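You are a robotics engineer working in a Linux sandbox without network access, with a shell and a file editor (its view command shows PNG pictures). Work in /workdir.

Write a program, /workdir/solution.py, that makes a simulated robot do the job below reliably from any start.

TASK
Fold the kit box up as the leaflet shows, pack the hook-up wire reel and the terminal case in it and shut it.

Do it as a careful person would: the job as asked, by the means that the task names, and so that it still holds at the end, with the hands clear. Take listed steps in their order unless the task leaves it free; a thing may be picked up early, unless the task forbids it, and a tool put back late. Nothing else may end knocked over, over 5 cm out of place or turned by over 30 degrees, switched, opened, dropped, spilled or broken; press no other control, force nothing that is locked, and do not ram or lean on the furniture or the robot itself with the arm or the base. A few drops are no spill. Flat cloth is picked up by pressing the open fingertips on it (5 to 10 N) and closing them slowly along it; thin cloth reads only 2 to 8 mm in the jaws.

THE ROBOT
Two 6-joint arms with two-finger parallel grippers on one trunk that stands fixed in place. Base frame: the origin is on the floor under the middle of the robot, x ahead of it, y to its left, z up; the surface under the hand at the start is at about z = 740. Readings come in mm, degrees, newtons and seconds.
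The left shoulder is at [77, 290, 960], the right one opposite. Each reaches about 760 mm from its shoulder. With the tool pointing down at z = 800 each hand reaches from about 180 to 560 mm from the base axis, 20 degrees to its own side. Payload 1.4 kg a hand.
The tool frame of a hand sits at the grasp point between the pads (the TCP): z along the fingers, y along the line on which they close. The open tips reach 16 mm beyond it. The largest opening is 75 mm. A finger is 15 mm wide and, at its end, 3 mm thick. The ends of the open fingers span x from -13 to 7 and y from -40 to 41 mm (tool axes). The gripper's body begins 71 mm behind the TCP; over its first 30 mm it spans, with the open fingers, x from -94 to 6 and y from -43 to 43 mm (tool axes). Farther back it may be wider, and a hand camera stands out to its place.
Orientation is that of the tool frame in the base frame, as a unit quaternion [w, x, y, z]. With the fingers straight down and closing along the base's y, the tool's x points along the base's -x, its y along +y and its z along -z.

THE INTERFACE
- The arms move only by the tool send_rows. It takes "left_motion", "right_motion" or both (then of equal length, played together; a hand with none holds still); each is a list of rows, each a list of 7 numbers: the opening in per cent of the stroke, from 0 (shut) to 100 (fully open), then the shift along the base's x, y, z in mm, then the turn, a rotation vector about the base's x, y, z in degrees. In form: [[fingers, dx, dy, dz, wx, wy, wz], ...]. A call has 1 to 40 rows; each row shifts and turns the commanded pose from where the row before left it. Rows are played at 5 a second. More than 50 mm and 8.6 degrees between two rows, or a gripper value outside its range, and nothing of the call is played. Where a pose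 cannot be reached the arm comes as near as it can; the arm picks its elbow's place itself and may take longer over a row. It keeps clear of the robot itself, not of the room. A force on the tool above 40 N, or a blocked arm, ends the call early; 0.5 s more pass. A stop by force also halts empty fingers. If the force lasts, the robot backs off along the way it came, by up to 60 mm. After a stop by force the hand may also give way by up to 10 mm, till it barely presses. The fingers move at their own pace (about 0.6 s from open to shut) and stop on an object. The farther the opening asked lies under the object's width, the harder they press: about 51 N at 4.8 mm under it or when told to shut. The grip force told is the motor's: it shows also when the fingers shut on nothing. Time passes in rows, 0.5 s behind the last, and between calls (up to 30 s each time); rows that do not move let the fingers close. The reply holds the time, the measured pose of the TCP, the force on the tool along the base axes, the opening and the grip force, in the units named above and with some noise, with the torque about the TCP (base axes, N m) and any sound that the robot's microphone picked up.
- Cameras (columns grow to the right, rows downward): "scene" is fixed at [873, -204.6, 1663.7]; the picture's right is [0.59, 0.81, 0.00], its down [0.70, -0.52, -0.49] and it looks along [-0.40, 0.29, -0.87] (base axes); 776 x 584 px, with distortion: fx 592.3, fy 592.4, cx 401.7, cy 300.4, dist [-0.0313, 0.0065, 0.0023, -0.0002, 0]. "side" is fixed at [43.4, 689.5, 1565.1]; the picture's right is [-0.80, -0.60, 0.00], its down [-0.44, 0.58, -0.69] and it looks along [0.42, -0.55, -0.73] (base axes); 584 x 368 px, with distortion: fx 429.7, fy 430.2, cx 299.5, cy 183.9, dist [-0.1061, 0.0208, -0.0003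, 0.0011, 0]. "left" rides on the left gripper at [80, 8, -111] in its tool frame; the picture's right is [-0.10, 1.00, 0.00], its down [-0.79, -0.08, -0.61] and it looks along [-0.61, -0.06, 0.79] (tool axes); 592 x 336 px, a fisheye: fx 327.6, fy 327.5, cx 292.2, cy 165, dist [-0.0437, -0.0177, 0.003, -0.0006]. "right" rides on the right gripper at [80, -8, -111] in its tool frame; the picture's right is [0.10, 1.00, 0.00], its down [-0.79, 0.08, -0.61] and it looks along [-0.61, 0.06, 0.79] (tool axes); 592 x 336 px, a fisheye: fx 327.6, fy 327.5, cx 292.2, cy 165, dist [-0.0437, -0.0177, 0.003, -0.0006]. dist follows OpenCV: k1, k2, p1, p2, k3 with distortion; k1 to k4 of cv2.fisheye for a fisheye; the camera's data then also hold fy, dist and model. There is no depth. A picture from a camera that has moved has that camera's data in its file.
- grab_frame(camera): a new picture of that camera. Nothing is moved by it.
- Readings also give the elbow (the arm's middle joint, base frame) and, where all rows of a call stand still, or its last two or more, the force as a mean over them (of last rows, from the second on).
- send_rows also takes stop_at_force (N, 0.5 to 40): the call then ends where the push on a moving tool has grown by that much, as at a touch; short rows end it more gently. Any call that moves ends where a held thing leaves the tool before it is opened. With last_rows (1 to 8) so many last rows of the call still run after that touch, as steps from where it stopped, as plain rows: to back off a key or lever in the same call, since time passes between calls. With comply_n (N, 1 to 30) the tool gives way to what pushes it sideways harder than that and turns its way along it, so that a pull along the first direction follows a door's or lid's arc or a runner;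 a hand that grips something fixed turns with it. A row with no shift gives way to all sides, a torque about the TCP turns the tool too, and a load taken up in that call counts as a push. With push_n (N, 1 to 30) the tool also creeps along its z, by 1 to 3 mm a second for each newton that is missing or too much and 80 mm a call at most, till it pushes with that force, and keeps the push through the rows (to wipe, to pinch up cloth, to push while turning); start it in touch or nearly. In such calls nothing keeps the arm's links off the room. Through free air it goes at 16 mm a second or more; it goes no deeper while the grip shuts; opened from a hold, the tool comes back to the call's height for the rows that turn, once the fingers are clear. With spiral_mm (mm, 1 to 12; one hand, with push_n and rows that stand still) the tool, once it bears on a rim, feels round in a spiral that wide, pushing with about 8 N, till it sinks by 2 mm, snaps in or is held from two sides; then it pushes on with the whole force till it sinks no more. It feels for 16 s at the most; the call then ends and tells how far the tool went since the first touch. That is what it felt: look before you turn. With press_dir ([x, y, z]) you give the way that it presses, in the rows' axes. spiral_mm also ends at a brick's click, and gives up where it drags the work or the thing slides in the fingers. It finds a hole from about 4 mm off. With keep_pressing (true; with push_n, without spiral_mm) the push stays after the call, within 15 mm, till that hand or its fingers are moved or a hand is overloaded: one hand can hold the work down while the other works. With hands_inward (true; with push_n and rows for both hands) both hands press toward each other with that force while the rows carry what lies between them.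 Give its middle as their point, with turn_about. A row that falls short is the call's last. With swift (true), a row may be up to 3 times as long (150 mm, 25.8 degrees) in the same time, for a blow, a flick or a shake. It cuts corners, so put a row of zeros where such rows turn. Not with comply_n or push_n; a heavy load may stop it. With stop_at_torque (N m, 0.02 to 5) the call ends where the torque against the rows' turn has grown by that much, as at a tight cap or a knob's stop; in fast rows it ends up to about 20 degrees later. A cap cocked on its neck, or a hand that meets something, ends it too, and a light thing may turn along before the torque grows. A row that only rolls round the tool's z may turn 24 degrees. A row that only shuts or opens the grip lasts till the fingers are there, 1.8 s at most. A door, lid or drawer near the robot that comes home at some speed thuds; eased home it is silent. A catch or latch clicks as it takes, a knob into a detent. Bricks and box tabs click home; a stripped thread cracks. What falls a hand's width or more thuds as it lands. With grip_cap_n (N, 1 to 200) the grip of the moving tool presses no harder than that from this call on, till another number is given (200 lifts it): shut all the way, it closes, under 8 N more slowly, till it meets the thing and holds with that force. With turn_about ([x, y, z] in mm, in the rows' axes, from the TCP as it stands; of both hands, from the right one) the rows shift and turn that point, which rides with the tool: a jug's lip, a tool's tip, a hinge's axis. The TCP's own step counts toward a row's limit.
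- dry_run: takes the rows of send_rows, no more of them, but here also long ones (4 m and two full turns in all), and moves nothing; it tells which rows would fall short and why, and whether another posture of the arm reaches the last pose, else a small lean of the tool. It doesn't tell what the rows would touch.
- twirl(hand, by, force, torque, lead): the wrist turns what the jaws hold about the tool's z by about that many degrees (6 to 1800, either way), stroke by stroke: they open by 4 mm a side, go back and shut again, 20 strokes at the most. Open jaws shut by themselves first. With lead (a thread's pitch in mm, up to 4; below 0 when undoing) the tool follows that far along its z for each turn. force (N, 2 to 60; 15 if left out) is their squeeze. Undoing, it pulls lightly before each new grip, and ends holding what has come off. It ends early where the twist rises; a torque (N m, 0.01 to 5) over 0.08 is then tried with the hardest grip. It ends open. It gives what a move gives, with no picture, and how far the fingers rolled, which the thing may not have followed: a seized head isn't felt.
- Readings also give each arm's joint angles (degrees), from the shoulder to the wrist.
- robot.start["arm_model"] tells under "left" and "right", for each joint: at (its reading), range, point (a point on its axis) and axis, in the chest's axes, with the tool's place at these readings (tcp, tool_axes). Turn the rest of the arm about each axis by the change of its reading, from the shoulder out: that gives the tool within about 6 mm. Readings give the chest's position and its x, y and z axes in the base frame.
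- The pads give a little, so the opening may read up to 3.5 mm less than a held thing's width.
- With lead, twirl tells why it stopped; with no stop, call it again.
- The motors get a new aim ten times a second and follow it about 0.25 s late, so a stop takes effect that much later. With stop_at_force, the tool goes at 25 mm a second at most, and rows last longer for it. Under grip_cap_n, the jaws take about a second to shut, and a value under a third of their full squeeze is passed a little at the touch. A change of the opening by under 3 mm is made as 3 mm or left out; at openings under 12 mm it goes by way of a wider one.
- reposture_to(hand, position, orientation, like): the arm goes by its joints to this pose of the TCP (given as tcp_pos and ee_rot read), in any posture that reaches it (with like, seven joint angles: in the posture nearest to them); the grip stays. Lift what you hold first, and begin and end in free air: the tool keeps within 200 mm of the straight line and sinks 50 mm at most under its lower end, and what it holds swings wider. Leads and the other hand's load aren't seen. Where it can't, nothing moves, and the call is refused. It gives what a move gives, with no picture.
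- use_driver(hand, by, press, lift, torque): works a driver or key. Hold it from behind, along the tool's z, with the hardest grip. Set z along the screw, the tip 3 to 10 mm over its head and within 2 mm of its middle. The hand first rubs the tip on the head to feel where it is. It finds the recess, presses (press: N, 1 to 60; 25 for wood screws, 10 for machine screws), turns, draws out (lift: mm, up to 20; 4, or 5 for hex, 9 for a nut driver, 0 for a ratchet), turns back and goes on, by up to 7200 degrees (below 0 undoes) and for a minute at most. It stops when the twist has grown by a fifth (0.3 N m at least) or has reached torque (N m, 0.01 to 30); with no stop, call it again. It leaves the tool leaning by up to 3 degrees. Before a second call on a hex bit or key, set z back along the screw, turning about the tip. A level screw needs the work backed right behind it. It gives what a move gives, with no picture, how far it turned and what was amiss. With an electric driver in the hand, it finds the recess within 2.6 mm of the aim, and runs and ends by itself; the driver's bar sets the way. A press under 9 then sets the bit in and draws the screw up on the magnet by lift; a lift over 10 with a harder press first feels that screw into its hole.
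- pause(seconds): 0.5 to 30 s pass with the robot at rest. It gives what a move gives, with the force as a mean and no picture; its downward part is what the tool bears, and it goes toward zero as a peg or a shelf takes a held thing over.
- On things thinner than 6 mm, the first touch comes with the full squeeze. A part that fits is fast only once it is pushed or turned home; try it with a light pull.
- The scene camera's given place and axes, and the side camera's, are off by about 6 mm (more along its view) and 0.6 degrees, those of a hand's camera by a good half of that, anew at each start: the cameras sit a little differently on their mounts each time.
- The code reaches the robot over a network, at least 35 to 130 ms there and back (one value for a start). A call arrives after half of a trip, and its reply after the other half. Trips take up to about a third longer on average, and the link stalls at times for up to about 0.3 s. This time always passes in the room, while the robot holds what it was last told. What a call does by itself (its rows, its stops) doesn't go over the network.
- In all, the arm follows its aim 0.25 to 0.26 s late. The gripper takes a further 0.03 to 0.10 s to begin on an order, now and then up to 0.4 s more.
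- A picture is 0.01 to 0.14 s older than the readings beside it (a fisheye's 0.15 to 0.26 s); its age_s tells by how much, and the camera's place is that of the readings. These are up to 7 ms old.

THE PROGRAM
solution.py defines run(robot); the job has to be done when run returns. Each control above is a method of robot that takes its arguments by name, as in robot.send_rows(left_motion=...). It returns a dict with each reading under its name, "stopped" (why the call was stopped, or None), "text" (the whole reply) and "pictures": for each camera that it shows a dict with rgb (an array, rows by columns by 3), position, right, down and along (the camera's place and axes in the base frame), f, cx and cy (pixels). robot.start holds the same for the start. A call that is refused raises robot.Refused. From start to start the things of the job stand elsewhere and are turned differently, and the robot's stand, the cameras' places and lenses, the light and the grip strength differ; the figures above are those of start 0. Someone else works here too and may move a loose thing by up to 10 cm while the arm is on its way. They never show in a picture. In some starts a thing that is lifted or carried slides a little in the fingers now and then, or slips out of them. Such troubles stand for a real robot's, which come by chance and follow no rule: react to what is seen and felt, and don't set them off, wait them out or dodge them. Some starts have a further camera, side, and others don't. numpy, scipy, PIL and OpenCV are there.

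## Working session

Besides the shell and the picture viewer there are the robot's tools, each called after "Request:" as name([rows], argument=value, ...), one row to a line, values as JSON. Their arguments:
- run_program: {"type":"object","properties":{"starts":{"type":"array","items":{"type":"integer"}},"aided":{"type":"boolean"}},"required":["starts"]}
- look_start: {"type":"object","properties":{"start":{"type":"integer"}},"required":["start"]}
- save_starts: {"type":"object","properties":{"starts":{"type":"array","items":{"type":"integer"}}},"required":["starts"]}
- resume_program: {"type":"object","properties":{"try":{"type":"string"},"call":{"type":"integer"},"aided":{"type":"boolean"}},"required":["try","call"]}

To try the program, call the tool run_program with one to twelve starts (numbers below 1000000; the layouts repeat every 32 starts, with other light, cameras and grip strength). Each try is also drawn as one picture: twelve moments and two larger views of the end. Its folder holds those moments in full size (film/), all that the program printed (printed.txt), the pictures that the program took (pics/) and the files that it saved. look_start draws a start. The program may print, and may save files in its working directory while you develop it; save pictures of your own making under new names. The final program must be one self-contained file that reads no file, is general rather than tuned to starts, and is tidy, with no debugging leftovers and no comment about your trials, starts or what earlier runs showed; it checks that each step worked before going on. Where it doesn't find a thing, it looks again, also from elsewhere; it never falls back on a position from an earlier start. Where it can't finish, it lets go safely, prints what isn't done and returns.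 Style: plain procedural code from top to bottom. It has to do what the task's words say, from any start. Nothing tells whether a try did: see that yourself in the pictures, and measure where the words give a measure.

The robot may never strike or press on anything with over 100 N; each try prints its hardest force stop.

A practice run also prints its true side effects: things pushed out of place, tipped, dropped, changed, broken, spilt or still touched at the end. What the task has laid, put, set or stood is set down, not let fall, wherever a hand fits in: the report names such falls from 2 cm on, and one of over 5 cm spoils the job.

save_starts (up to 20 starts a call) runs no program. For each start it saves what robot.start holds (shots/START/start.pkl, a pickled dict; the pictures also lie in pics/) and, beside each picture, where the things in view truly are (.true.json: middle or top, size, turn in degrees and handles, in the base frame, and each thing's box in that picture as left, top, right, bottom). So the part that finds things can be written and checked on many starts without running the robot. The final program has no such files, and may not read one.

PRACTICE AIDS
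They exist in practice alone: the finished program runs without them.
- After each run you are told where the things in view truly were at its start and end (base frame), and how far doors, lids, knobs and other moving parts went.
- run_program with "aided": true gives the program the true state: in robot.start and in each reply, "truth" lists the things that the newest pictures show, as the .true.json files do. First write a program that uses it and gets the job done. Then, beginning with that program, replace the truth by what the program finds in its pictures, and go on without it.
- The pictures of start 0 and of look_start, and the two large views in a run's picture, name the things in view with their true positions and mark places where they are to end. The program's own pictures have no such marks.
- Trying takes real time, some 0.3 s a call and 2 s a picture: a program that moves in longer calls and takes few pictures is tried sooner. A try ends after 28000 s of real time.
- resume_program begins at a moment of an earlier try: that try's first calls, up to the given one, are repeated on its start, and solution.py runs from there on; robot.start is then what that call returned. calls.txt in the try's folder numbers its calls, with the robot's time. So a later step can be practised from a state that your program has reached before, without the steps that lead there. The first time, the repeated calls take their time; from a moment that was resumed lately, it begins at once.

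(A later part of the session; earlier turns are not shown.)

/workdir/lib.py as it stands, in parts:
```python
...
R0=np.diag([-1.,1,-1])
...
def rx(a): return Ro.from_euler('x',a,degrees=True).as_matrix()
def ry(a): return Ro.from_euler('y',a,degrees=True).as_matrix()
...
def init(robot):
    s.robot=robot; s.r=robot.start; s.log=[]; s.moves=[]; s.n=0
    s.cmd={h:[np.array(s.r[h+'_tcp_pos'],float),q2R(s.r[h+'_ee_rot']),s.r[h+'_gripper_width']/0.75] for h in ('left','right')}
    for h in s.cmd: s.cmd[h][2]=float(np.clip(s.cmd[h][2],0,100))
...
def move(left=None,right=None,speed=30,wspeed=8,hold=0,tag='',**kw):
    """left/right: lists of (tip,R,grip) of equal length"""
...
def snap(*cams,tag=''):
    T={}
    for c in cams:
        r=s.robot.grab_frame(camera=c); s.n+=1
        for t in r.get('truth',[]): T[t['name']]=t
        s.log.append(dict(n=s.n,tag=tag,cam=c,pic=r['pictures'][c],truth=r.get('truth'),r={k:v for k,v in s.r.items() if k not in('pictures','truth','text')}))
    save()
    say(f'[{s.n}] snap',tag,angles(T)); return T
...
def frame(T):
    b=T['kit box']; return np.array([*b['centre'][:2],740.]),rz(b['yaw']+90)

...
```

View /workdir/v/a.png

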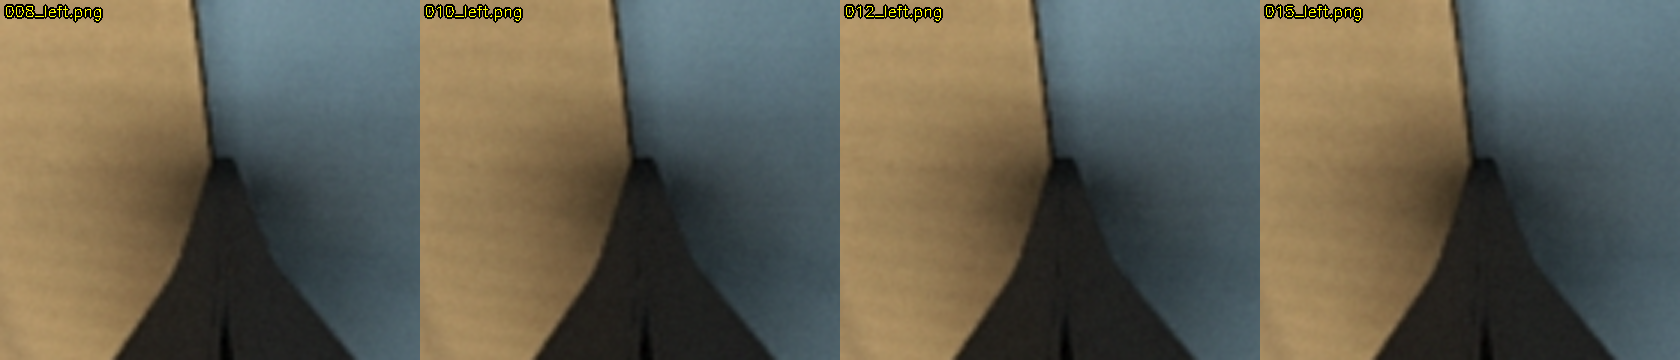

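```bash
cd /workdir; cat > solution.py <<'E'
import sys; sys.path.insert(0,'/workdir')
from lib import *
def run(robot):
    init(robot)
    T={t['name']:t for t in robot.start['truth']}
    c,B=frame(T); W=lambda u,v,z: c+B@np.array([u,v,z])
    RL=B@rx(-15)@R0; RR=B@rx(25)@ry(-5)@R0
    L=lambda u,v,z: (W(u,v,z)-RL@[0,37.5,0],RL,100)
    move(left=[L(0,150,120),L(0,138,20)],right=[(W(0,-50,120),RR,0),(W(0,-50,20),RR,0)],tag='above')
    move(right=[(W(0,-50,-35),RR,0)],tag='hold',speed=10)
    move(left=[L(0,138,-3)],tag='down',speed=10)
    for v in (110,95):
        move(left=[L(0,v,-3)],tag=f'v{v}',speed=10)
    snap('left')
    for z,v in ((15,95),(25,95),(35,95),(42,90),(45,80),(45,70),(38,55),(32,45)):
        move(left=[L(0,v,z)],tag=f'v{v} z{z}',speed=5)
        snap('left')
    snap('scene','side')
    move(left=[L(0,110,40),L(0,120,100)],tag='away')
    snap('left','scene')
    robot.pause(seconds=20)
    snap('left')
E
```

```text
(no output)
```

Request:
run_program(starts=[0], aided=true)

```text
start 0: the program ran to its end; ended at 40 s after 29 calls; force stops 0; side effects: kb is still touched; picture: runs/006_start0/film.png
truly, at the start (base frame, mm): kit box middle [400.0, -46.0, 741.0], turned -103.0 degrees; hook-up wire reel middle [387.0, -248.0, 749.0], turned -128.0 degrees; kit box inside top [401.0, -46.0, 743.0], turned -103.0 degrees; terminal case middle [378.0, 189.0, 749.0], turned -97.0 degrees; kit box right front ear middle [287.0, -129.0, 741.0], turned to -0.0 degrees (shut 90.0, open 0.0); kit box left front ear middle [333.0, 77.0, 741.0], turned to -0.0 degrees (shut 90.0, open 0.0); kit box right side middle [377.0, -149.0, 741.0], turned to -0.0 degrees (shut 90.0, open 0.0); kit box front wall middle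 [311.0, -26.0, 741.0], turned to -0.0 degrees (shut 90.0, open 0.0); kit box wall top middle [284.0, -20.0, 741.0], turned to -0.0 degrees (shut 90.0, open 0.0); kit box inner wall middle [258.0, -14.0, 741.0], turned to 0.0 degrees (shut 90.0, open 0.0); kit box left side middle [423.0, 57.0, 741.0], turned to -0.0 degrees (shut 90.0, open 0.0); kit box right back ear middle [465.0, -169.0, 741.0], turned to 0.0 degrees (shut 90.0, open 0.0); kit box back wall middle [488.0, -66.0, 741.0], turned to -0.0 degrees (shut 90.0, open 0.0); kit box left back ear middle [511.0, 37.0, 741.0], turned to 0.0 degrees (shut 90.0, open 0.0); kit box right lid wing middle [554.0, -178.0, 741.0], turned to 0.0 degrees (shut 90.0, open 0.0); kit box lid middle [572.0, -84.0, 741.0], turned to -0.0 degrees (shut 90.0, open 0.0)
truly, at the end (base frame, mm): kit box middle [404.0, -39.0, 741.0], turned -102.0 degrees; hook-up wire reel middle [387.0, -248.0, 749.0], turned -128.0 degrees; kit box inside top [405.0, -40.0, 743.0], turned -102.0 degrees; terminal case middle [378.0, 189.0, 749.0], turned -97.0 degrees; kit box right side middle [381.0, -143.0, 742.0], turned to 0.2 degrees (shut 90.0, open 0.0); kit box front wall middle [315.0, -20.0, 742.0], turned to 0.0 degrees (shut 90.0, open 0.0); kit box right front ear middle [291.0, -123.0, 742.0], turned to 0.0 degrees (shut 90.0, open 0.0); kit box right back ear middle [469.0, -162.0, 742.0], turned to 0.2 degrees (shut 90.0, open 0.0); kit box back wall middle [492.0, -59.0, 741.0], turned to 0.0 degrees (shut 90.0, open 0.0); kit box left side middle [426.0, 64.0, 742.0], turned to 0.1 degrees (shut 90.0, open 0.0); kit box wall top middle [288.0, -14.0, 742.0], turned to -0.0 degrees (shut 90.0, open 0.0); kit box left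 front ear middle [336.0, 84.0, 742.0], turned to 0.0 degrees (shut 90.0, open 0.0); kit box left back ear middle [514.0, 44.0, 742.0], turned to 0.1 degrees (shut 90.0, open 0.0); kit box inner wall middle [262.0, -8.0, 742.0], turned to -0.0 degrees (shut 90.0, open 0.0); kit box lid middle [576.0, -77.0, 742.0], turned to -0.0 degrees (shut 90.0, open 0.0); kit box right lid wing middle [558.0, -170.0, 742.0], turned to 0.1 degrees (shut 90.0, open 0.0)
truly, parts that move: kit box right front ear turns from 90 (shut) to 0 (open) degrees: -0 at the start, -0 to -0 on the way, 0 at the end; kit box left front ear turns from 90 (shut) to 0 (open) degrees: -0 at the start, -0 to -0 on the way, 0 at the end; kit box right side turns from 90 (shut) to 0 (open) degrees: -0 at the start, -0 to 0.2 on the way, 0.2 at the end; kit box front wall turns from 90 (shut) to 0 (open) degrees: -0 at the start, -0 to -0 on the way, 0 at the end; kit box wall top turns from 90 (shut) to 0 (open) degrees: -0 at the start, -0 to -0 on the way, -0 at the end; kit box inner wall turns from 90 (shut) to 0 (open) degrees: 0 at the start, 0 to 0 on the way, -0 at the end; kit box left side turns from 90 (shut) to 0 (open) degrees: -0 at the start, -0 to 7.1 on the way, 0.1 at the end; kit box right back ear turns from 90 (shut) to 0 (open) degrees: 0 at the start, 0 to 0.2 on the way, 0.2 at the end
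```

```bash
cd /workdir; cd $(ls -d runs/* | tail -1); sed 's/{.*\(.ls.: [-0-9.]*\).*/\1/' out.txt | cut -c1-170
```

```text
[1] above l: tip[428.3  55.2 776.1] err[5.2 2.  6.3] rot[-0.  -0.8  0.2] F[ 2.3 -0.7  0.3] w75.0 r: tip[391.9 -93.5 763.9] err[3.  1.3 3.9] rot[-0.2 -0.8  0.4] F[-0.6 -0.
[2] hold r: tip[394.5 -87.8 735.6] err[ 5.7  6.  30.2] rot[ 3.7 -0.4  0.1] F[-3.9 -8.9 19.8] w0.0 
[3] down l: tip[427.1  54.7 753.6] err[4.  1.5 6.8] rot[-0.  -0.8  0.1] F[0.9 0.3 0.1] w75.0 
[4] v110 l: tip[420.8  39.6 750.7] err[ 4.  13.3  4. ] rot[ 1.4 -0.5  0.5] F[-1.5  3.2  0.8] w75.0 
[5] v95 l: tip[420.4  38.2 748.8] err[ 6.9 25.8  2.3] rot[ 3.8 -0.9  0.8] F[-1.1  6.5  2.3] w75.0 
[6] snap  box [403.0, -41.0, 741.0] -12.0 tilt 0 'ls': -0.0
[7] v95 z15 l: tip[420.7  38.1 753.5] err[  7.3  25.7 -11. ] rot[ 4.1 -0.7  0.6] F[ 0.5  5.2 -0.8] w75.0 
[8] snap  box [403.0, -41.0, 741.0] -12.0 tilt 0 'ls': 4.7
[9] v95 z25 l: tip[420.1  38.3 756.4] err[  6.8  25.8 -18.1] rot[ 4.2 -0.4  0.7] F[ 1.4  4.2 -2.8] w75.0 
[10] snap  box [403.0, -41.0, 741.0] -12.0 tilt 0 'ls': 7.1
[11] v95 z35 l: tip[412.   17.2 773.5] err[ -1.1   5.6 -11.1] rot[ 1.3  0.2 -0.3] F[-0.5  0.5 -0.8] w75.0 
[12] snap  box [403.0, -41.0, 741.0] -12.0 tilt 0 'ls': 0.1
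[13] v90 z42 l: tip[410.8  13.3 780. ] err[ -1.2   6.6 -11.6] rot[1.3 0.5 0.1] F[-0.3  1.4 -0.9] w75.0 
[14] snap  box [403.0, -41.0, 741.0] -12.0 tilt 0 'ls': 0.1
[15] v80 z45 l: tip[409.3   3.1 786. ] err[-0.5  6.1 -8.7] rot[1.  0.3 0.1] F[-0.7 -0.2 -0.6] w75.0 
[16] snap  box [403.0, -41.0, 741.0] -12.0 tilt 0 'ls': 0.1
[17] v70 z45 l: tip[410.7  -8.3 793.6] err[ 2.9  4.7 -1.1] rot[ 0.4 -0.6  0.1] F[-0.4  0.5 -0.4] w75.0 
[18] snap  box [403.0, -41.0, 741.0] -12.0 tilt 0 'ls': 0.1
[19] v55 z38 l: tip[407.8 -23.9 791.3] err[3.4 3.8 3.5] rot[-0.  -0.8  0.1] F[-2.2  1.3  0. ] w75.0 
[20] snap  box [403.0, -41.0, 741.0] -12.0 tilt 0 'ls': 0.1
[21] v45 z32 l: tip[405.3 -34.3 785.6] err[3.1 3.1 3.8] rot[ 0.  -0.7  0.1] F[-1.3  1.4  0.1] w75.0 
[22] snap  box [403.0, -41.0, 741.0] -12.0 tilt 0 'ls': 0.1
[24] snap  box [403.0, -41.0, 741.0] -12.0 tilt 0 'ls': 0.1
[25] away l: tip[417.   36.8 838.1] err[ -1.7   0.9 -11.5] rot[1.2 0.9 0.4] F[ 0.3  0.5 -1.4] w75.0 
[27] snap  box [403.0, -40.0, 741.0] -12.0 tilt 0 'ls': 0.1
[28] snap  box [404.0, -39.0, 741.0] -12.0 tilt 0 'ls': 0.1
```

```bash
cd /workdir; cat > kin.py <<'E'
import numpy as np
from scipy.spatial.transform import Rotation as Ro
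IDX=[0,1,3,4,5,6]
def rot(a,t):
    K=np.array([[0,-a[2],a[1]],[a[2],0,-a[0]],[-a[1],a[0],0]]); return np.eye(3)+np.sin(t)*K+(1-np.cos(t))*K@K
class Arm:
    def __init__(s,m,chest=(0,0,960.)):
        s.at=np.radians(np.array(m['at'])[IDX]); s.rng=np.radians(np.array(m['range'])[IDX])
        s.pt=np.array(m['point'])[IDX]+chest; a=np.array(m['axis'])[IDX]; s.ax=a/np.linalg.norm(a,axis=1)[:,None]
        s.p=np.array(m['tcp'])+chest; s.R=Ro.from_matrix(np.array(m['tool_axes']).T).as_matrix()
    def fk(s,q,full=False):
        R=np.eye(3);t=np.zeros(3);P=[];A=[]
        for i in range(6):
            P.append(R@s.pt[i]+t);A.append(R@s.ax[i])
            Q=rot(s.ax[i],q[i]-s.at[i]); t=t+R@(s.pt[i]-Q@s.pt[i]); R=R@Q
        p=R@s.p+t; P=np.array(P);A=np.array(A)
        J=np.vstack([np.cross(A,p-P).T,A.T])
        return (p,R@s.R,J,P,A) if full else (p,R@s.R,J)
    def ik(s,p,R,q,it=30):
        q=np.array(q,float)
        for _ in range(it):
            p0,R0,J=s.fk(q); e=np.r_[p-p0,300*Ro.from_matrix(R@R0.T).as_rotvec()]
            if np.abs(e).max()<1e-3: break
            J=J*np.array([1,1,1,300,300,300])[:,None]
            d=np.linalg.solve(J.T@J+4*np.eye(6),J.T@e); q+=d*min(1,0.4/np.abs(d).max())
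        return q
E
cat > an1.py <<'E'
import pickle,sys
from kin import *; from lib import q2R
np.set_printoptions(precision=2,suppress=True,linewidth=200)
X=[];Y=[]
for run in sys.argv[1:]:
  D=pickle.load(open(run+'/log.pkl','rb'))
  for h in ('left','right'):
    A=Arm(D['model'][h]); last=None
    for m in D['moves']:
        r=m['r']; q=np.radians(np.array(r[h+'_joint angles'])[IDX]); p=np.array(r[h+'_tcp_pos']); R=q2R(r[h+'_ee_rot'])
        if last is not None and np.allclose(last,m['cmd'][h][0]): continue
        last=m['cmd'][h][0]
        q2=A.ik(p,R,q); qc=A.ik(m['cmd'][h][0],m['cmd'][h][1],q)
        J=A.fk(q2)[2]; tau=J[:3].T@np.array(r[h+'_contact_force'])/1000+J[3:].T@np.array(r[h+'_wrist_torque'])
        print(h[0],m['tag'].ljust(8),np.abs(np.degrees(q2-q)).max().round(2),np.degrees(q2-qc),tau)
        X.append(q2-qc);Y.append(tau)
X=np.array(X);Y=np.array(Y)
print([np.polyfit(X[:,i],Y[:,i],1).round(2) for i in range(6)])
E
python3 an1.py runs/005_start0 runs/006_start0 | tail -19
```

```text
l away     0.13 [ 0.23  1.17  0.23 -0.08  0.51  0.34] [-0.2   0.43  0.51  0.23  0.15 -0.  ]
r above    0.08 [ 0.36 -0.52 -0.54  0.63  0.46 -0.28] [ 0.07 -0.06  0.26  0.21 -0.04 -0.02]
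r hold     0.27 [-0.17 -4.2  -0.41  3.69 -1.4  -0.16] [-0.86 -4.65 -0.5   0.83 -0.53 -0.02]
l above    0.17 [-0.41 -0.5  -0.78  0.65  0.32 -0.2 ] [-0.29 -0.49 -0.81 -0.51  0.06  0.01]
l down     0.17 [-0.28 -0.83 -0.29  0.47  0.33 -0.19] [-0.3  -0.12 -0.2  -0.1   0.14 -0.04]
l v110     0.07 [-1.17 -1.11  0.84  0.7   1.44 -0.77] [-0.78  0.17  0.78  0.64  0.35 -0.11]
l v95      0.13 [-1.88 -1.17  1.03  1.65  3.64 -1.4 ] [-2.02 -0.1   1.03  1.1   0.85 -0.27]
l v95 z15  0.05 [-1.84  0.6   0.88  0.34  3.76 -1.51] [-1.95  0.72  0.87  0.46  0.8  -0.28]
l v95 z25  0.08 [-1.84  1.51  0.92 -0.25  3.72 -1.42] [-1.81  1.28  0.8   0.06  0.84 -0.29]
l v95 z35  0.15 [-0.16  0.91  0.81 -0.77  0.93 -0.5 ] [-0.01  0.4   0.34  0.09  0.11 -0.07]
l v90 z42  0.2 [-0.31  0.94  0.91 -0.68  0.83 -0.32] [-0.36  0.51  0.47  0.18  0.2  -0.11]
l v80 z45  0.03 [-0.35  0.54  0.95 -0.61  0.69 -0.33] [ 0.29  0.3   0.25  0.07 -0.01 -0.02]
l v70 z45  0.06 [-0.44 -0.33  0.71 -0.55  0.6  -0.41] [-0.05  0.22  0.23  0.09  0.1  -0.04]
l v55 z38  0.1 [-0.45 -0.89  0.72 -0.36  0.41 -0.38] [ 0.25  0.34  0.72  0.55 -0.03 -0.05]
l v45 z32  0.07 [-0.38 -0.78  0.47 -0.13  0.37 -0.33] [-0.03  0.28  0.57  0.47  0.01 -0.06]
l away     0.31 [ 0.21  1.4   0.14 -0.32  0.69  0.54] [-0.27  0.55  0.27 -0.08  0.19 -0.04]
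r above    0.13 [ 0.22 -0.47 -0.51  0.42  0.42 -0.32] [-0.01 -0.17  0.11  0.14 -0.02 -0.01]
r hold     0.14 [-0.83 -4.31 -0.23  2.83 -3.51  0.21] [-2.07 -5.62 -1.02  0.67 -0.77  0.04]
[array([56.64,  0.05]), array([51.66, -0.03]), array([39.77, -0.02]), array([10.35,  0.17]), array([13.59, -0.03]), array([8.  , 0.01])]
```

```bash
cd /workdir; cat > lib.py <<'E'
import numpy as np, pickle, os
from scipy.spatial.transform import Rotation as Ro
from kin import Arm, IDX
np.set_printoptions(precision=1,suppress=True,linewidth=250)
R0=np.diag([-1.,1,-1])
TIP=np.array([-3.,0,16])
KP=np.array([70,70,70,10,11,10.])
FR=np.radians([0.38,0.8,0.75,0.6,0.45,0.33])
def rx(a): return Ro.from_euler('x',a,degrees=True).as_matrix()
def ry(a): return Ro.from_euler('y',a,degrees=True).as_matrix()
def rz(a): return Ro.from_euler('z',a,degrees=True).as_matrix()
def q2R(q): return Ro.from_quat([q[1],q[2],q[3],q[0]]).as_matrix()
def rv(R): return Ro.from_matrix(R).as_rotvec(degrees=True)
def vr(v): return Ro.from_rotvec(v,degrees=True).as_matrix()
class S: pass
s=S()
HS=('left','right')
def init(robot,model=None):
    s.robot=robot; s.r=robot.start; s.log=[]; s.moves=[]; s.n=0; s.h={}
    s.model=robot.start.get('arm_model') or model
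    for h in HS:
        H=s.h[h]=S(); H.arm=Arm(s.model[h]); H.g=float(np.clip(s.r[h+'_gripper_width']/0.75,0,100))
        H.p,H.R=read(h); H.cp,H.cR=read(h); H.q=readq(h); H.sg=np.zeros(6); H.F=np.zeros(3)
def read(h): return np.array(s.r[h+'_tcp_pos'],float),q2R(s.r[h+'_ee_rot'])
def readq(h): return s.h[h].arm.ik(*read(h),np.radians(np.array(s.r[h+'_joint angles'])[IDX]))
def tip(h):
    p,R=read(h); return p+R@TIP
def step(H,p,R,F,g,ff):
    q=H.arm.ik(p,R,H.q); H.sg=np.clip(H.sg+(q-H.q)/np.radians(0.1),-1,1); H.q=q
    p0,_,J=H.arm.fk(q); tau=J[:3].T@F/1000+J[3:].T@np.cross(R@TIP/1000,F)
    if np.any(q<H.arm.rng[:,0]) or np.any(q>H.arm.rng[:,1]) or np.linalg.norm(p0-p)>1: H.bad=np.degrees(q)
    cp,cR,_=H.arm.fk(q+ff*FR*H.sg+tau/KP)
    row=[g,*(cp-H.cp),*rv(cR@H.cR.T)]; H.cp,H.cR=cp,cR; H.p,H.R,H.F,H.g=p,R,F,g
    return [float(x) for x in row]
def move(left=None,right=None,speed=25,wspeed=6,hold=0,tag='',ff=1.0,fspeed=5,**kw):
    """left/right: lists of (tip,R,grip[,force]) of equal length"""
    W={h:w for h,w in (('left',left),('right',right)) if w}; rows={h:[] for h in W}
    for h in W: s.h[h].bad=None
    for k in range(len(list(W.values())[0])):
        seg={}; n=1
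        for h in W:
            H=s.h[h]; t1,R1,g1,F1=(list(W[h][k])+[None])[:4]; t0=H.p+H.R@TIP
            t1=t0 if t1 is None else np.array(t1,float); R1=H.R if R1 is None else R1; g1=H.g if g1 is None else g1
            F1=np.zeros(3) if F1 is None else np.array(F1,float); w=rv(R1@H.R.T)
            seg[h]=(t0,t1,H.R,w,H.F,F1,g1)
            n=max(n,int(np.ceil(max(np.linalg.norm(t1-t0)/speed,np.linalg.norm(w)/wspeed,np.linalg.norm(F1-H.F)/fspeed))))
        for h,(t0,t1,Ra,w,F0,F1,g1) in seg.items():
            for i in range(1,n+1):
                a=i/n; R=vr(w*a)@Ra; rows[h].append(step(s.h[h],t0+(t1-t0)*a-R@TIP,R,F0+(F1-F0)*a,g1,ff))
    for h in W:
        rows[h]+=[[rows[h][-1][0],0,0,0,0,0,0]]*hold
        if s.h[h].bad is not None: say('  !! out of range',h,s.h[h].bad)
    N=len(list(rows.values())[0])
    for a in range(0,N,40):
        s.r=s.robot.send_rows(**{h+'_motion':rows[h][a:a+40] for h in W},**kw); s.n+=1
        if s.r['stopped']:
            for h in W: H=s.h[h]; H.p,H.R=read(h); H.cp,H.cR=read(h); H.q=readq(h)
            break
    record(tag); show(tag,list(W)); return s.r
def state(): return {k:v for k,v in s.r.items() if k not in('pictures','truth','text','arm_model')}
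def record(tag): s.moves.append(dict(n=s.n,tag=tag,cmd={h:(H.cp,H.cR,H.g) for h,H in s.h.items()},des={h:(H.p,H.R,H.F,H.sg) for h,H in s.h.items()},r=state()))
def show(tag,hs=HS):
    o=f'[{s.n}] {tag}'
    for h in hs:
        H=s.h[h]; p,R=read(h); o+=f' {h[0]}: tip{tip(h)} e{p-H.p} r{rv(R@H.R.T)} F{np.array(s.r[h+"_contact_force"])} w{s.r[h+"_gripper_width"]}'
    extra=[l for l in s.r['text'].split('\n') if not l.startswith(('time','left_','right_','chest','left joints','right joints'))]
    say(o,extra or '')
def snap(*cams,tag='',only=None):
    T={}
    for c in cams:
        r=s.robot.grab_frame(camera=c); s.n+=1
        for t in r.get('truth',[]): T[t['name']]=t
        s.log.append(dict(n=s.n,tag=tag,cam=c,pic=r['pictures'][c],truth=r.get('truth'),r=state()))
    save(); say(f'[{s.n}]   snap',tag,angles(T)); return T
def angles(T):
    o=' '.join(f"{''.join(w[0] for w in n[8:].split())}={t['now']}" for n,t in sorted(T.items()) if abs(t.get('now',0))>0.5)
    b=T.get('kit box')
    return f"box {b['centre']} {b['yaw']+90} tilt {b['tilt']} {o}" if b else o
def frame(T):
    b=T['kit box']; return np.array([*b['centre'][:2],740.]),rz(b['yaw']+90)
def say(*a):
    with open('out.txt','a') as f: print(*a,file=f)
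def save():
    pickle.dump(dict(log=s.log,moves=s.moves,model=s.model),open('log.pkl','wb'))
E
cat > solution.py <<'E'
import sys; sys.path.insert(0,'/workdir')
from lib import *
def run(robot):
    init(robot)
    T={t['name']:t for t in robot.start['truth']}
    c,B=frame(T); W=lambda u,v,z: c+B@np.array([u,v,z])
    RL=B@rx(-8)@R0; RR=B@rx(25)@ry(-5)@R0
    L=lambda u,v,z,F=(0,0,0): (W(u,v,z)-RL@[0,37.5,0],RL,100,B@F)
    move(left=[L(0,150,120),L(0,138,20)],right=[(W(0,-50,120),RR,0),(W(0,-50,20),RR,0)],tag='above')
    move(right=[(W(0,-50,0),RR,0),(W(0,-50,-2),RR,0,(0,0,-22))],tag='hold',speed=10)
    move(left=[L(0,138,5),L(0,138,3,(0,0,-3))],tag='down',speed=10)
    move(left=[L(0,125,3,(0,-4,-3)),L(0,123,3,(0,-10,-2))],tag='push',speed=10)
    snap('left')
    for a in (8,16,30,45,60,90,110,130):
        t=np.radians(a); f=10*max(0,1-a/60)
        move(left=[L(0,77+48*np.cos(t),3+48*np.sin(t)-min(15,max(0,a-40)/3),(0,-f-2*np.sin(t),2*np.cos(t)))],tag=f'a{a}',speed=8)
        snap('left')
    snap('scene','side')
    move(left=[L(0,110,35),L(0,120,100)],tag='away')
    snap('left','scene')
    robot.pause(seconds=20)
    snap('left')
E
```

```text
(no output)
```

Request:
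run_program(starts=[0], aided=true)

```text
start 0: the program ran to its end; ended at 39 s after 28 calls; force stops 0; side effects: kb is still touched; picture: runs/007_start0/film.png
truly, at the start (base frame, mm): kit box middle [400.0, -46.0, 741.0], turned -103.0 degrees; hook-up wire reel middle [387.0, -248.0, 749.0], turned -128.0 degrees; kit box inside top [401.0, -46.0, 743.0], turned -103.0 degrees; terminal case middle [378.0, 189.0, 749.0], turned -97.0 degrees; kit box right front ear middle [287.0, -129.0, 741.0], turned to -0.0 degrees (shut 90.0, open 0.0); kit box left front ear middle [333.0, 77.0, 741.0], turned to -0.0 degrees (shut 90.0, open 0.0); kit box right side middle [377.0, -149.0, 741.0], turned to -0.0 degrees (shut 90.0, open 0.0); kit box front wall middle [311.0, -26.0, 741.0], turned to -0.0 degrees (shut 90.0, open 0.0); kit box wall top middle [284.0, -20.0, 741.0], turned to -0.0 degrees (shut 90.0, open 0.0); kit box inner wall middle [258.0, -14.0, 741.0], turned to 0.0 degrees (shut 90.0, open 0.0); kit box left side middle [423.0, 57.0, 741.0], turned to -0.0 degrees (shut 90.0, open 0.0); kit box right back ear middle [465.0, -169.0, 741.0], turned to 0.0 degrees (shut 90.0, open 0.0); kit box back wall middle [488.0, -66.0, 741.0], turned to -0.0 degrees (shut 90.0, open 0.0); kit box left back ear middle [511.0, 37.0, 741.0], turned to 0.0 degrees (shut 90.0, open 0.0); kit box right lid wing middle [554.0, -178.0, 741.0], turned to 0.0 degrees (shut 90.0, open 0.0); kit box lid middle [572.0, -84.0, 741.0], turned to -0.0 degrees (shut 90.0, open 0.0)
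truly, at the end (base frame, mm): kit box middle [400.0, -46.0, 741.0], turned -103.0 degrees; hook-up wire reel middle [387.0, -248.0, 749.0], turned -128.0 degrees; kit box inside top [402.0, -46.0, 743.0], turned -103.0 degrees; terminal case middle [378.0, 189.0, 749.0], turned -97.0 degrees; kit box right side middle [377.0, -149.0, 741.0], turned to 0.1 degrees (shut 90.0, open 0.0); kit box right front ear middle [287.0, -129.0, 742.0], turned to 0.0 degrees (shut 90.0, open 0.0); kit box front wall middle [311.0, -26.0, 742.0], turned to 0.0 degrees (shut 90.0, open 0.0); kit box right back ear middle [465.0, -168.0, 742.0], turned to 0.1 degrees (shut 90.0, open 0.0); kit box left side middle [423.0, 57.0, 741.0], turned to 0.0 degrees (shut 90.0, open 0.0); kit box back wall middle [488.0, -66.0, 741.0], turned to 0.1 degrees (shut 90.0, open 0.0); kit box wall top middle [285.0, -20.0, 742.0], turned to -0.0 degrees (shut 90.0, open 0.0); kit box inner wall middle [258.0, -14.0, 742.0], turned to -0.0 degrees (shut 90.0, open 0.0); kit box left back ear middle [511.0, 37.0, 742.0], turned to 0.0 degrees (shut 90.0, open 0.0); kit box left front ear middle [333.0, 77.0, 742.0], turned to -0.0 degrees (shut 90.0, open 0.0); kit box right lid wing middle [554.0, -177.0, 742.0], turned to 0.0 degrees (shut 90.0, open 0.0); kit box lid middle [572.0, -84.0, 742.0], turned to -0.0 degrees (shut 90.0, open 0.0)
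truly, parts that move: kit box right front ear turns from 90 (shut) to 0 (open) degrees: -0 at the start, -0 to -0 on the way, 0 at the end; kit box left front ear turns from 90 (shut) to 0 (open) degrees: -0 at the start, -0 to -0 on the way, -0 at the end; kit box right side turns from 90 (shut) to 0 (open) degrees: -0 at the start, -0 to 0.1 on the way, 0.1 at the end; kit box front wall turns from 90 (shut) to 0 (open) degrees: -0 at the start, -0 to -0 on the way, 0 at the end; kit box wall top turns from 90 (shut) to 0 (open) degrees: -0 at the start, -0 to -0 on the way, -0 at the end; kit box inner wall turns from 90 (shut) to 0 (open) degrees: 0 at the start, 0 to 0 on the way, -0 at the end; kit box left side turns from 90 (shut) to 0 (open) degrees: -0 at the start, -0 to 5.7 on the way, 0 at the end; kit box right back ear turns from 90 (shut) to 0 (open) degrees: 0 at the start, 0 to 0.1 on the way, 0.1 at the end
```

```bash
cd /workdir; cd $(ls -d runs/* | tail -1); cut -c1-200 out.txt
```

```text
[1] above l: tip[422.   53.1 763.7] e[-0.7  0.8 -1.5] r[ 0.   0.1 -0.1] F[-0.1  0.1  0.6] w75.0 r: tip[386.9 -97.  757.5] e[-1.7 -2.2 -2.4] r[-0.3  0.5  0.1] F[-0.6 -0.5  0.6] w0.0 
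[2] hold r: tip[ 378.5 -101.8  731. ] e[-9.8 -6.8 -6.7] r[-1.   2.2 -0.5] F[-1.8 -3.1 27.2] w0.0 
[3] down l: tip[420.   53.9 744.7] e[-2.6  1.5 -3.5] r[ 0.4  0.3 -0.2] F[-1.5  1.5  6.7] w75.0 
[4] push l: tip[414.3  31.4 746.6] e[-4.8 -6.2 -1.6] r[-0.2  0.7 -0.2] F[-1.3  9.7  2.3] w75.0 
[5]   snap  box [400.0, -46.0, 741.0] -13.0 tilt 0 
[6] a8 l: tip[415.7  32.3 753.5] e[-3.7 -6.8 -1.3] r[-0.2  0.8 -0.3] F[ 1.4  6.6 -2.6] w75.0 
[7]   snap  box [400.0, -46.0, 741.0] -13.0 tilt 0 ls=5.7
[8] a16 l: tip[411.5   2.8 772.5] e[ -7.7 -33.3  10.7] r[-5.6  0.1 -1.5] F[ 1.2 -1.1 -0.2] w75.0 
[9]   snap  box [400.0, -46.0, 741.0] -13.0 tilt 0 
[10] a30 l: tip[412.   -6.3 785.1] e[ -6.2 -37.7  12.4] r[-6.9  0.1 -1.4] F[-1.   1.5 -0.5] w75.0 
[11]   snap  box [400.0, -46.0, 741.0] -13.0 tilt 0 
[12] a45 l: tip[413.   -0.1 788.3] e[ -3.6 -24.8   7.6] r[-4.6 -0.2 -0.8] F[-0.4  0.5 -0.8] w75.0 
[13]   snap  box [400.0, -46.0, 741.0] -13.0 tilt 0 
[14] a60 l: tip[416.    1.4 792.9] e[  1.5 -14.1   9.6] r[-2.7 -0.9 -0.3] F[-1.5  0.7  0.6] w75.0 
[15]   snap  box [400.0, -46.0, 741.0] -13.0 tilt 0 
[16] a90 l: tip[406.8 -20.6 783.6] e[ -2.1 -12.8   2.2] r[-2.2 -0.  -0.5] F[-2.4  1.1  0. ] w75.0 
[17]   snap  box [400.0, -46.0, 741.0] -13.0 tilt 0 
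[18] a110 l: tip[402.9 -35.5 778.8] e[ -2.4 -11.7   0.3] r[-2.3  0.  -0.5] F[-2.2  2.2  0.3] w75.0 
[19]   snap  box [400.0, -46.0, 741.0] -13.0 tilt 0 
[20] a130 l: tip[398.9 -45.8 767.8] e[-3.1 -8.2 -2.2] r[-1.2  0.1 -0.4] F[-3.4  3.2  0.1] w75.0 
[21]   snap  box [400.0, -46.0, 741.0] -13.0 tilt 0 
[23]   snap  box [400.0, -46.0, 741.0] -13.0 tilt 0 
[24] away l: tip[418.2  34.4 843.7] e[-0.3 -0.3 -1.5] r[-0.1  0.6  0.2] F[-0.4  0.9 -0.8] w75.0 
[26]   snap  box [400.0, -46.0, 741.0] -13.0 tilt 0 
[27]   snap  box [400.0, -46.0, 741.0] -13.0 tilt 0 
```

```bash
cd /workdir; cat > solution.py <<'E'
import sys; sys.path.insert(0,'/workdir')
from lib import *
def run(robot):
    init(robot)
    T={t['name']:t for t in robot.start['truth']}
    c,B=frame(T); W=lambda u,v,z: c+B@np.array([u,v,z])
    RL=B@ry(-5)@rz(-90)@R0; RR=B@rx(25)@ry(-5)@R0
    say(RL)
    L=lambda u,v,z,F=(0,0,0): (W(u,v,z)+RL@[0,37.5,0],RL,100,B@F)
    move(left=[L(-135,103,120),L(-135,103,20)],right=[(W(20,-50,120),RR,0),(W(20,-50,20),RR,0)],tag='above')
    move(right=[(W(20,-50,0),RR,0),(W(20,-50,-2),RR,0,(0,0,-15))],tag='hold',speed=10)
    snap('left')
    move(left=[L(-135,103,5),L(-135,103,3,(0,0,-3))],tag='down',speed=10)
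    snap('left')
    move(left=[L(-122,103,3,(3,0,-3)),L(-120,103,3,(6,0,-1))],tag='push',speed=10)
    snap('left')
    for a in (5,10,15,22,30,45,60,75,90):
        t=np.radians(a); f=6*max(0,1-a/50)
        move(left=[L(-62-58*np.cos(t),103,3+58*np.sin(t)-min(15,max(0,a-40)/3),(f+1*np.sin(t),0,1*np.cos(t)))],tag=f'a{a}',speed=8)
        snap('left')
    snap('scene','side')
    move(left=[L(-100,103,45),L(-110,103,100)],tag='away')
    snap('left','scene')
    robot.pause(seconds=20)
    snap('left')
E
```

```text
(no output)
```

Request:
run_program(starts=[0], aided=true)

```text
start 0: the program ran to its end; ended at 40 s after 32 calls; force stops 0; side effects: kb is still touched; picture: runs/008_start0/film.png
truly, at the start (base frame, mm): kit box middle [400.0, -46.0, 741.0], turned -103.0 degrees; hook-up wire reel middle [387.0, -248.0, 749.0], turned -128.0 degrees; kit box inside top [401.0, -46.0, 743.0], turned -103.0 degrees; terminal case middle [378.0, 189.0, 749.0], turned -97.0 degrees; kit box right front ear middle [287.0, -129.0, 741.0], turned to -0.0 degrees (shut 90.0, open 0.0); kit box left front ear middle [333.0, 77.0, 741.0], turned to -0.0 degrees (shut 90.0, open 0.0); kit box right side middle [377.0, -149.0, 741.0], turned to -0.0 degrees (shut 90.0, open 0.0); kit box front wall middle [311.0, -26.0, 741.0], turned to -0.0 degrees (shut 90.0, open 0.0); kit box wall top middle [284.0, -20.0, 741.0], turned to -0.0 degrees (shut 90.0, open 0.0); kit box inner wall middle [258.0, -14.0, 741.0], turned to 0.0 degrees (shut 90.0, open 0.0); kit box left side middle [423.0, 57.0, 741.0], turned to -0.0 degrees (shut 90.0, open 0.0); kit box right back ear middle [465.0, -169.0, 741.0], turned to 0.0 degrees (shut 90.0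, open 0.0); kit box back wall middle [488.0, -66.0, 741.0], turned to -0.0 degrees (shut 90.0, open 0.0); kit box left back ear middle [511.0, 37.0, 741.0], turned to 0.0 degrees (shut 90.0, open 0.0); kit box right lid wing middle [554.0, -178.0, 741.0], turned to 0.0 degrees (shut 90.0, open 0.0); kit box lid middle [572.0, -84.0, 741.0], turned to -0.0 degrees (shut 90.0, open 0.0)
truly, at the end (base frame, mm): kit box middle [404.0, -46.0, 741.0], turned -105.0 degrees; hook-up wire reel middle [387.0, -248.0, 749.0], turned -128.0 degrees; kit box inside top [405.0, -46.0, 743.0], turned -105.0 degrees; terminal case middle [378.0, 189.0, 749.0], turned -97.0 degrees; kit box right side middle [377.0, -148.0, 742.0], turned to 0.1 degrees (shut 90.0, open 0.0); kit box right back ear middle [464.0, -171.0, 742.0], turned to 0.1 degrees (shut 90.0, open 0.0); kit box back wall middle [491.0, -69.0, 741.0], turned to 0.1 degrees (shut 90.0, open 0.0); kit box right front ear middle [288.0, -125.0, 742.0], turned to 0.0 degrees (shut 90.0, open 0.0); kit box front wall middle [316.0, -23.0, 742.0], turned to 0.1 degrees (shut 90.0, open 0.0); kit box left front ear middle [341.0, 79.0, 745.0], turned to 6.8 degrees (shut 90.0, open 0.0); kit box wall top middle [289.0, -16.0, 742.0], turned to -0.0 degrees (shut 90.0, open 0.0); kit box left side middle [430.0, 56.0, 742.0], turned to 0.0 degrees (shut 90.0, open 0.0); kit box inner wall middle [263.0, -9.0, 742.0], turned to -0.0 degrees (shut 90.0, open 0.0); kit box right lid wing middle [553.0, -183.0, 742.0], turned to 0.0 degrees (shut 90.0, open 0.0); kit box lid middle [574.0, -91.0, 742.0], turned to -0.1 degrees (shut 90.0, open 0.0); kit box left back ear middle [517.0, 33.0, 742.0], turned to 0.1 degrees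 (shut 90.0, open 0.0)
truly, parts that move: kit box right front ear turns from 90 (shut) to 0 (open) degrees: -0 at the start, -0 to -0 on the way, 0 at the end; kit box left front ear turns from 90 (shut) to 0 (open) degrees: -0 at the start, -0 to 26.6 on the way, 6.8 at the end; kit box right side turns from 90 (shut) to 0 (open) degrees: -0 at the start, -0 to 0.1 on the way, 0.1 at the end; kit box front wall turns from 90 (shut) to 0 (open) degrees: -0 at the start, -0 to 0.1 on the way, 0.1 at the end; kit box wall top turns from 90 (shut) to 0 (open) degrees: -0 at the start, -0 to -0 on the way, -0 at the end; kit box inner wall turns from 90 (shut) to 0 (open) degrees: 0 at the start, 0 to 0 on the way, -0 at the end; kit box left side turns from 90 (shut) to 0 (open) degrees: -0 at the start, -0 to 0.5 on the way, 0 at the end; kit box right back ear turns from 90 (shut) to 0 (open) degrees: 0 at the start, 0 to 0.1 on the way, 0.1 at the end
```

```bash
cd /workdir; cd $(ls -d runs/* | tail -1); cut -c1-200 out.txt
```

```text
[[ 0.2  1.   0.1]
 [ 1.  -0.2 -0. ]
 [-0.   0.1 -1. ]]
[1] above l: tip[326.8  78.4 761.4] e[-1.2  1.9 -1.8] r[ 0.4 -0.1  0.3] F[-0.5  0.1  0.8] w75.0 r: tip[ 406.2 -100.9  757.3] e[-1.9 -1.6 -2.6] r[-0.4  0.5 -0.2] F[-0.7 -0.5  0.7] w0.0 
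[2] hold r: tip[ 402.8 -102.9  735.6] e[-5.2 -3.6 -2.3] r[-0.1  1.  -0.4] F[ 0.  -4.  22.9] w0.0 
[3]   snap  box [400.0, -46.0, 741.0] -13.0 tilt 0 
[4] down l: tip[323.9  78.3 742.9] e[-4.   1.8 -3.3] r[ 0.6  0.4 -0.3] F[0.2 0.7 6.2] w75.0 
[5]   snap  box [400.0, -46.0, 741.0] -13.0 tilt 0 
[6] push l: tip[347.6  79.8 746. ] e[ 4.7  6.5 -0.2] r[ 1.1 -0.7  0.5] F[-4.3  3.   0.5] w75.0 
[7]   snap  box [403.0, -46.0, 741.0] -14.0 tilt 0 lfe=1.0
[8] a5 l: tip[348.4  79.4 753.7] e[5.3 6.2 2.4] r[ 1.1 -0.7  0.5] F[-4.1  2.1 -1.5] w75.0 
[9]   snap  box [403.0, -46.0, 741.0] -15.0 tilt 0 lfe=7.6
[10] a10 l: tip[349.1  79.3 759.1] e[5.4 6.2 2.8] r[ 1.1 -0.7  0.5] F[-4.8  2.7 -1. ] w75.0 
[11]   snap  box [403.0, -46.0, 741.0] -15.0 tilt 0 lfe=12.9
[12] a15 l: tip[350.2  78.4 764.9] e[5.4 5.6 3.7] r[ 1.2 -0.8  0.5] F[-3.   2.5 -0.5] w75.0 
[13]   snap  box [403.0, -46.0, 741.0] -15.0 tilt 0 lfe=18.4
[14] a22 l: tip[353.2  77.1 773. ] e[6.1 4.9 5.1] r[ 0.8 -1.   0.4] F[-3.6  2.7 -0.2] w75.0 
[15]   snap  box [404.0, -46.0, 741.0] -15.0 tilt 0 lfe=26.6
[16] a30 l: tip[369.8  61.5 785.1] e[18.5 -9.1  9.6] r[-2.  -4.1  0.2] F[-0.2 -0.6 -0.3] w75.0 
[17]   snap  box [404.0, -46.0, 741.0] -15.0 tilt 0 lfe=6.8
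[18] a45 l: tip[371.4  62.1 793.9] e[11.5 -6.7  8.1] r[-1.4 -2.7  0.1] F[-0.5  1.5  0.1] w75.0 
[19]   snap  box [404.0, -46.0, 741.0] -15.0 tilt 0 lfe=6.8
[20] a60 l: tip[378.2  62.8 792.6] e[ 6.8 -3.4  2.7] r[-0.9 -1.7  0.4] F[-1.2  0.7  1. ] w75.0 
[21]   snap  box [404.0, -46.0, 741.0] -15.0 tilt 0 lfe=6.8
[22] a75 l: tip[392.   59.  793.2] e[ 7.  -4.   2.5] r[-0.9 -1.7  0.4] F[-0.8 -0.3  0.9] w75.0 
[23]   snap  box [404.0, -46.0, 741.0] -15.0 tilt 0 lfe=6.8
[24] a90 l: tip[407.2  56.8 791.7] e[ 7.5 -2.9  2.4] r[-0.7 -1.9  0.2] F[-1.4  1.7  0.2] w75.0 
[25]   snap  box [404.0, -46.0, 741.0] -15.0 tilt 0 lfe=6.8
[27]   snap  box [404.0, -46.0, 741.0] -15.0 tilt 0 lfe=6.8
[28] away l: tip[354.   70.9 843.8] e[1.5 0.2 0.5] r[ 0.2 -0.4  0. ] F[0.3 0.1 0.3] w75.0 
[30]   snap  box [404.0, -46.0, 741.0] -15.0 tilt 0 lfe=6.8
[31]   snap  box [404.0, -46.0, 741.0] -15.0 tilt 0 lfe=6.8
```

```bash
cd /workdir
cat >> lib.py <<'E'
def resume(robot,run,n):
    D=pickle.load(open(f'/workdir/runs/{run}/log.pkl','rb')); init(robot,D['model']); s.n=n
    m=[m for m in D['moves'] if m['n']<=n][-1]; s.moves=[m for m in D['moves'] if m['n']<=n]
    for h,H in s.h.items():
        H.cp,H.cR,H.g=m['cmd'][h]; H.p,H.R,H.F,H.sg=m['des'][h]; H.q=H.arm.ik(H.p,H.R,H.q)
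def pause(t):
    s.r=s.robot.pause(seconds=t); s.n+=1; record('pause')
E
cat > solution.py <<'E'
import sys; sys.path.insert(0,'/workdir')
from lib import *
def run(robot):
    resume(robot,'008_start0',28)
    T=snap('left')
    c,B=frame(T); W=lambda u,v,z: c+B@np.array([u,v,z])
    RL=B@ry(-25)@rz(-90)@R0
    L=lambda u,v,z,F=(0,0,0): (W(u,v,z)+RL@[0,37.5,0],RL,100,B@F)
    move(left=[L(-135,103,60),L(-135,103,5),L(-135,103,3,(0,0,-2))],tag='down',speed=15)
    move(left=[L(-112,103,3,(3,0,-2))],tag='push',speed=10)
    snap('left')
    move(left=[L(-105,103,10)],tag='push',speed=10)
    snap('left')
    def at(a,r=42): t=np.radians(a); return L(-62-r*np.cos(t),103,3+r*np.sin(t))
    last=10
    for a in (45,65,90,110,130):
        move(left=[at(x) for x in np.arange(last,a+1,5)],tag=f'a{a}',speed=8)
        snap('left')
        if a==90:
            pause(20); snap('left')
        move(left=[at(x) for x in np.arange(a,max(9,a-56),-5)],tag=f'back',speed=8); last=max(10,a-55)
        snap('left')
    pause(30); snap('left')
    pause(30); snap('left')
E
```

```text
(no output)
```

Request:
resume_program(try="008_start0", call=28, aided=true)

```text
start 0: the program ran to its end; ended at 138 s after 32 calls; force stops 1, the hardest at 40 N; side effects: kb is still touched; picture: runs/009_start0/film.png
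truly, at the start (base frame, mm): kit box middle [400.0, -46.0, 741.0], turned -103.0 degrees; hook-up wire reel middle [387.0, -248.0, 749.0], turned -128.0 degrees; kit box inside top [401.0, -46.0, 743.0], turned -103.0 degrees; terminal case middle [378.0, 189.0, 749.0], turned -97.0 degrees; kit box right front ear middle [287.0, -129.0, 741.0], turned to -0.0 degrees (shut 90.0, open 0.0); kit box left front ear middle [333.0, 77.0, 741.0], turned to -0.0 degrees (shut 90.0, open 0.0); kit box right side middle [377.0, -149.0, 741.0], turned to -0.0 degrees (shut 90.0, open 0.0); kit box front wall middle [311.0, -26.0, 741.0], turned to -0.0 degrees (shut 90.0, open 0.0); kit box wall top middle [284.0, -20.0, 741.0], turned to -0.0 degrees (shut 90.0, open 0.0); kit box inner wall middle [258.0, -14.0, 741.0], turned to 0.0 degrees (shut 90.0, open 0.0); kit box left side middle [423.0, 57.0, 741.0], turned to -0.0 degrees (shut 90.0, open 0.0); kit box right back ear middle [465.0, -169.0, 741.0], turned to 0.0 degrees (shut 90.0, open 0.0); kit box back wall middle [488.0, -66.0, 741.0], turned to -0.0 degrees (shut 90.0, open 0.0); kit box left back ear middle [511.0, 37.0, 741.0], turned to 0.0 degrees (shut 90.0, open 0.0); kit box right lid wing middle [554.0, -178.0, 741.0], turned to 0.0 degrees (shut 90.0, open 0.0); kit box lid middle [572.0, -84.0, 741.0], turned to -0.0 degrees (shut 90.0, open 0.0)
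truly, at the end (base frame, mm): kit box middle [418.0, -50.0, 741.0], turned -113.0 degrees; hook-up wire reel middle [387.0, -248.0, 749.0], turned -128.0 degrees; kit box inside top [419.0, -51.0, 743.0], turned -113.0 degrees; terminal case middle [378.0, 189.0, 749.0], turned -97.0 degrees; kit box right side middle [376.0, -147.0, 742.0], turned to 0.1 degrees (shut 90.0, open 0.0); kit box left front ear middle [376.0, 83.0, 750.0], turned to 16.4 degrees (shut 90.0, open 0.0); kit box right back ear middle [459.0, -183.0, 742.0], turned to 0.1 degrees (shut 90.0, open 0.0); kit box left side middle [459.0, 47.0, 742.0], turned to 0.4 degrees (shut 90.0, open 0.0); kit box back wall middle [501.0, -86.0, 741.0], turned to 0.0 degrees (shut 90.0, open 0.0); kit box right front ear middle [291.0, -110.0, 742.0], turned to 0.0 degrees (shut 90.0, open 0.0); kit box front wall middle [334.0, -14.0, 742.0], turned to 0.1 degrees (shut 90.0, open 0.0); kit box wall top middle [309.0, -3.0, 742.0], turned to -0.0 degrees (shut 90.0, open 0.0); kit box inner wall middle [284.0, 8.0, 742.0], turned to -0.0 degrees (shut 90.0, open 0.0); kit box left back ear middle [542.0, 11.0, 742.0], turned to 0.1 degrees (shut 90.0, open 0.0); kit box right lid wing middle [544.0, -208.0, 742.0], turned to 0.0 degrees (shut 90.0, open 0.0); kit box lid middle [579.0, -120.0, 741.0], turned to -0.0 degrees (shut 90.0, open 0.0)
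truly, parts that move: kit box right front ear turns from 90 (shut) to 0 (open) degrees: -0 at the start, -0 to -0 on the way, 0 at the end; kit box left front ear turns from 90 (shut) to 0 (open) degrees: -0 at the start, -0 to 40.1 on the way, 16.4 at the end; kit box right side turns from 90 (shut) to 0 (open) degrees: -0 at the start, -0 to 0.1 on the way, 0.1 at the end; kit box front wall turns from 90 (shut) to 0 (open) degrees: -0 at the start, -0 to 0.1 on the way, 0.1 at the end; kit box wall top turns from 90 (shut) to 0 (open) degrees: -0 at the start, -0 to -0 on the way, -0 at the end; kit box inner wall turns from 90 (shut) to 0 (open) degrees: 0 at the start, 0 to 0 on the way, -0 at the end; kit box left side turns from 90 (shut) to 0 (open) degrees: -0 at the start, -0 to 0.5 on the way, 0.4 at the end; kit box right back ear turns from 90 (shut) to 0 (open) degrees: 0 at the start, 0 to 0.1 on the way, 0.1 at the end
```

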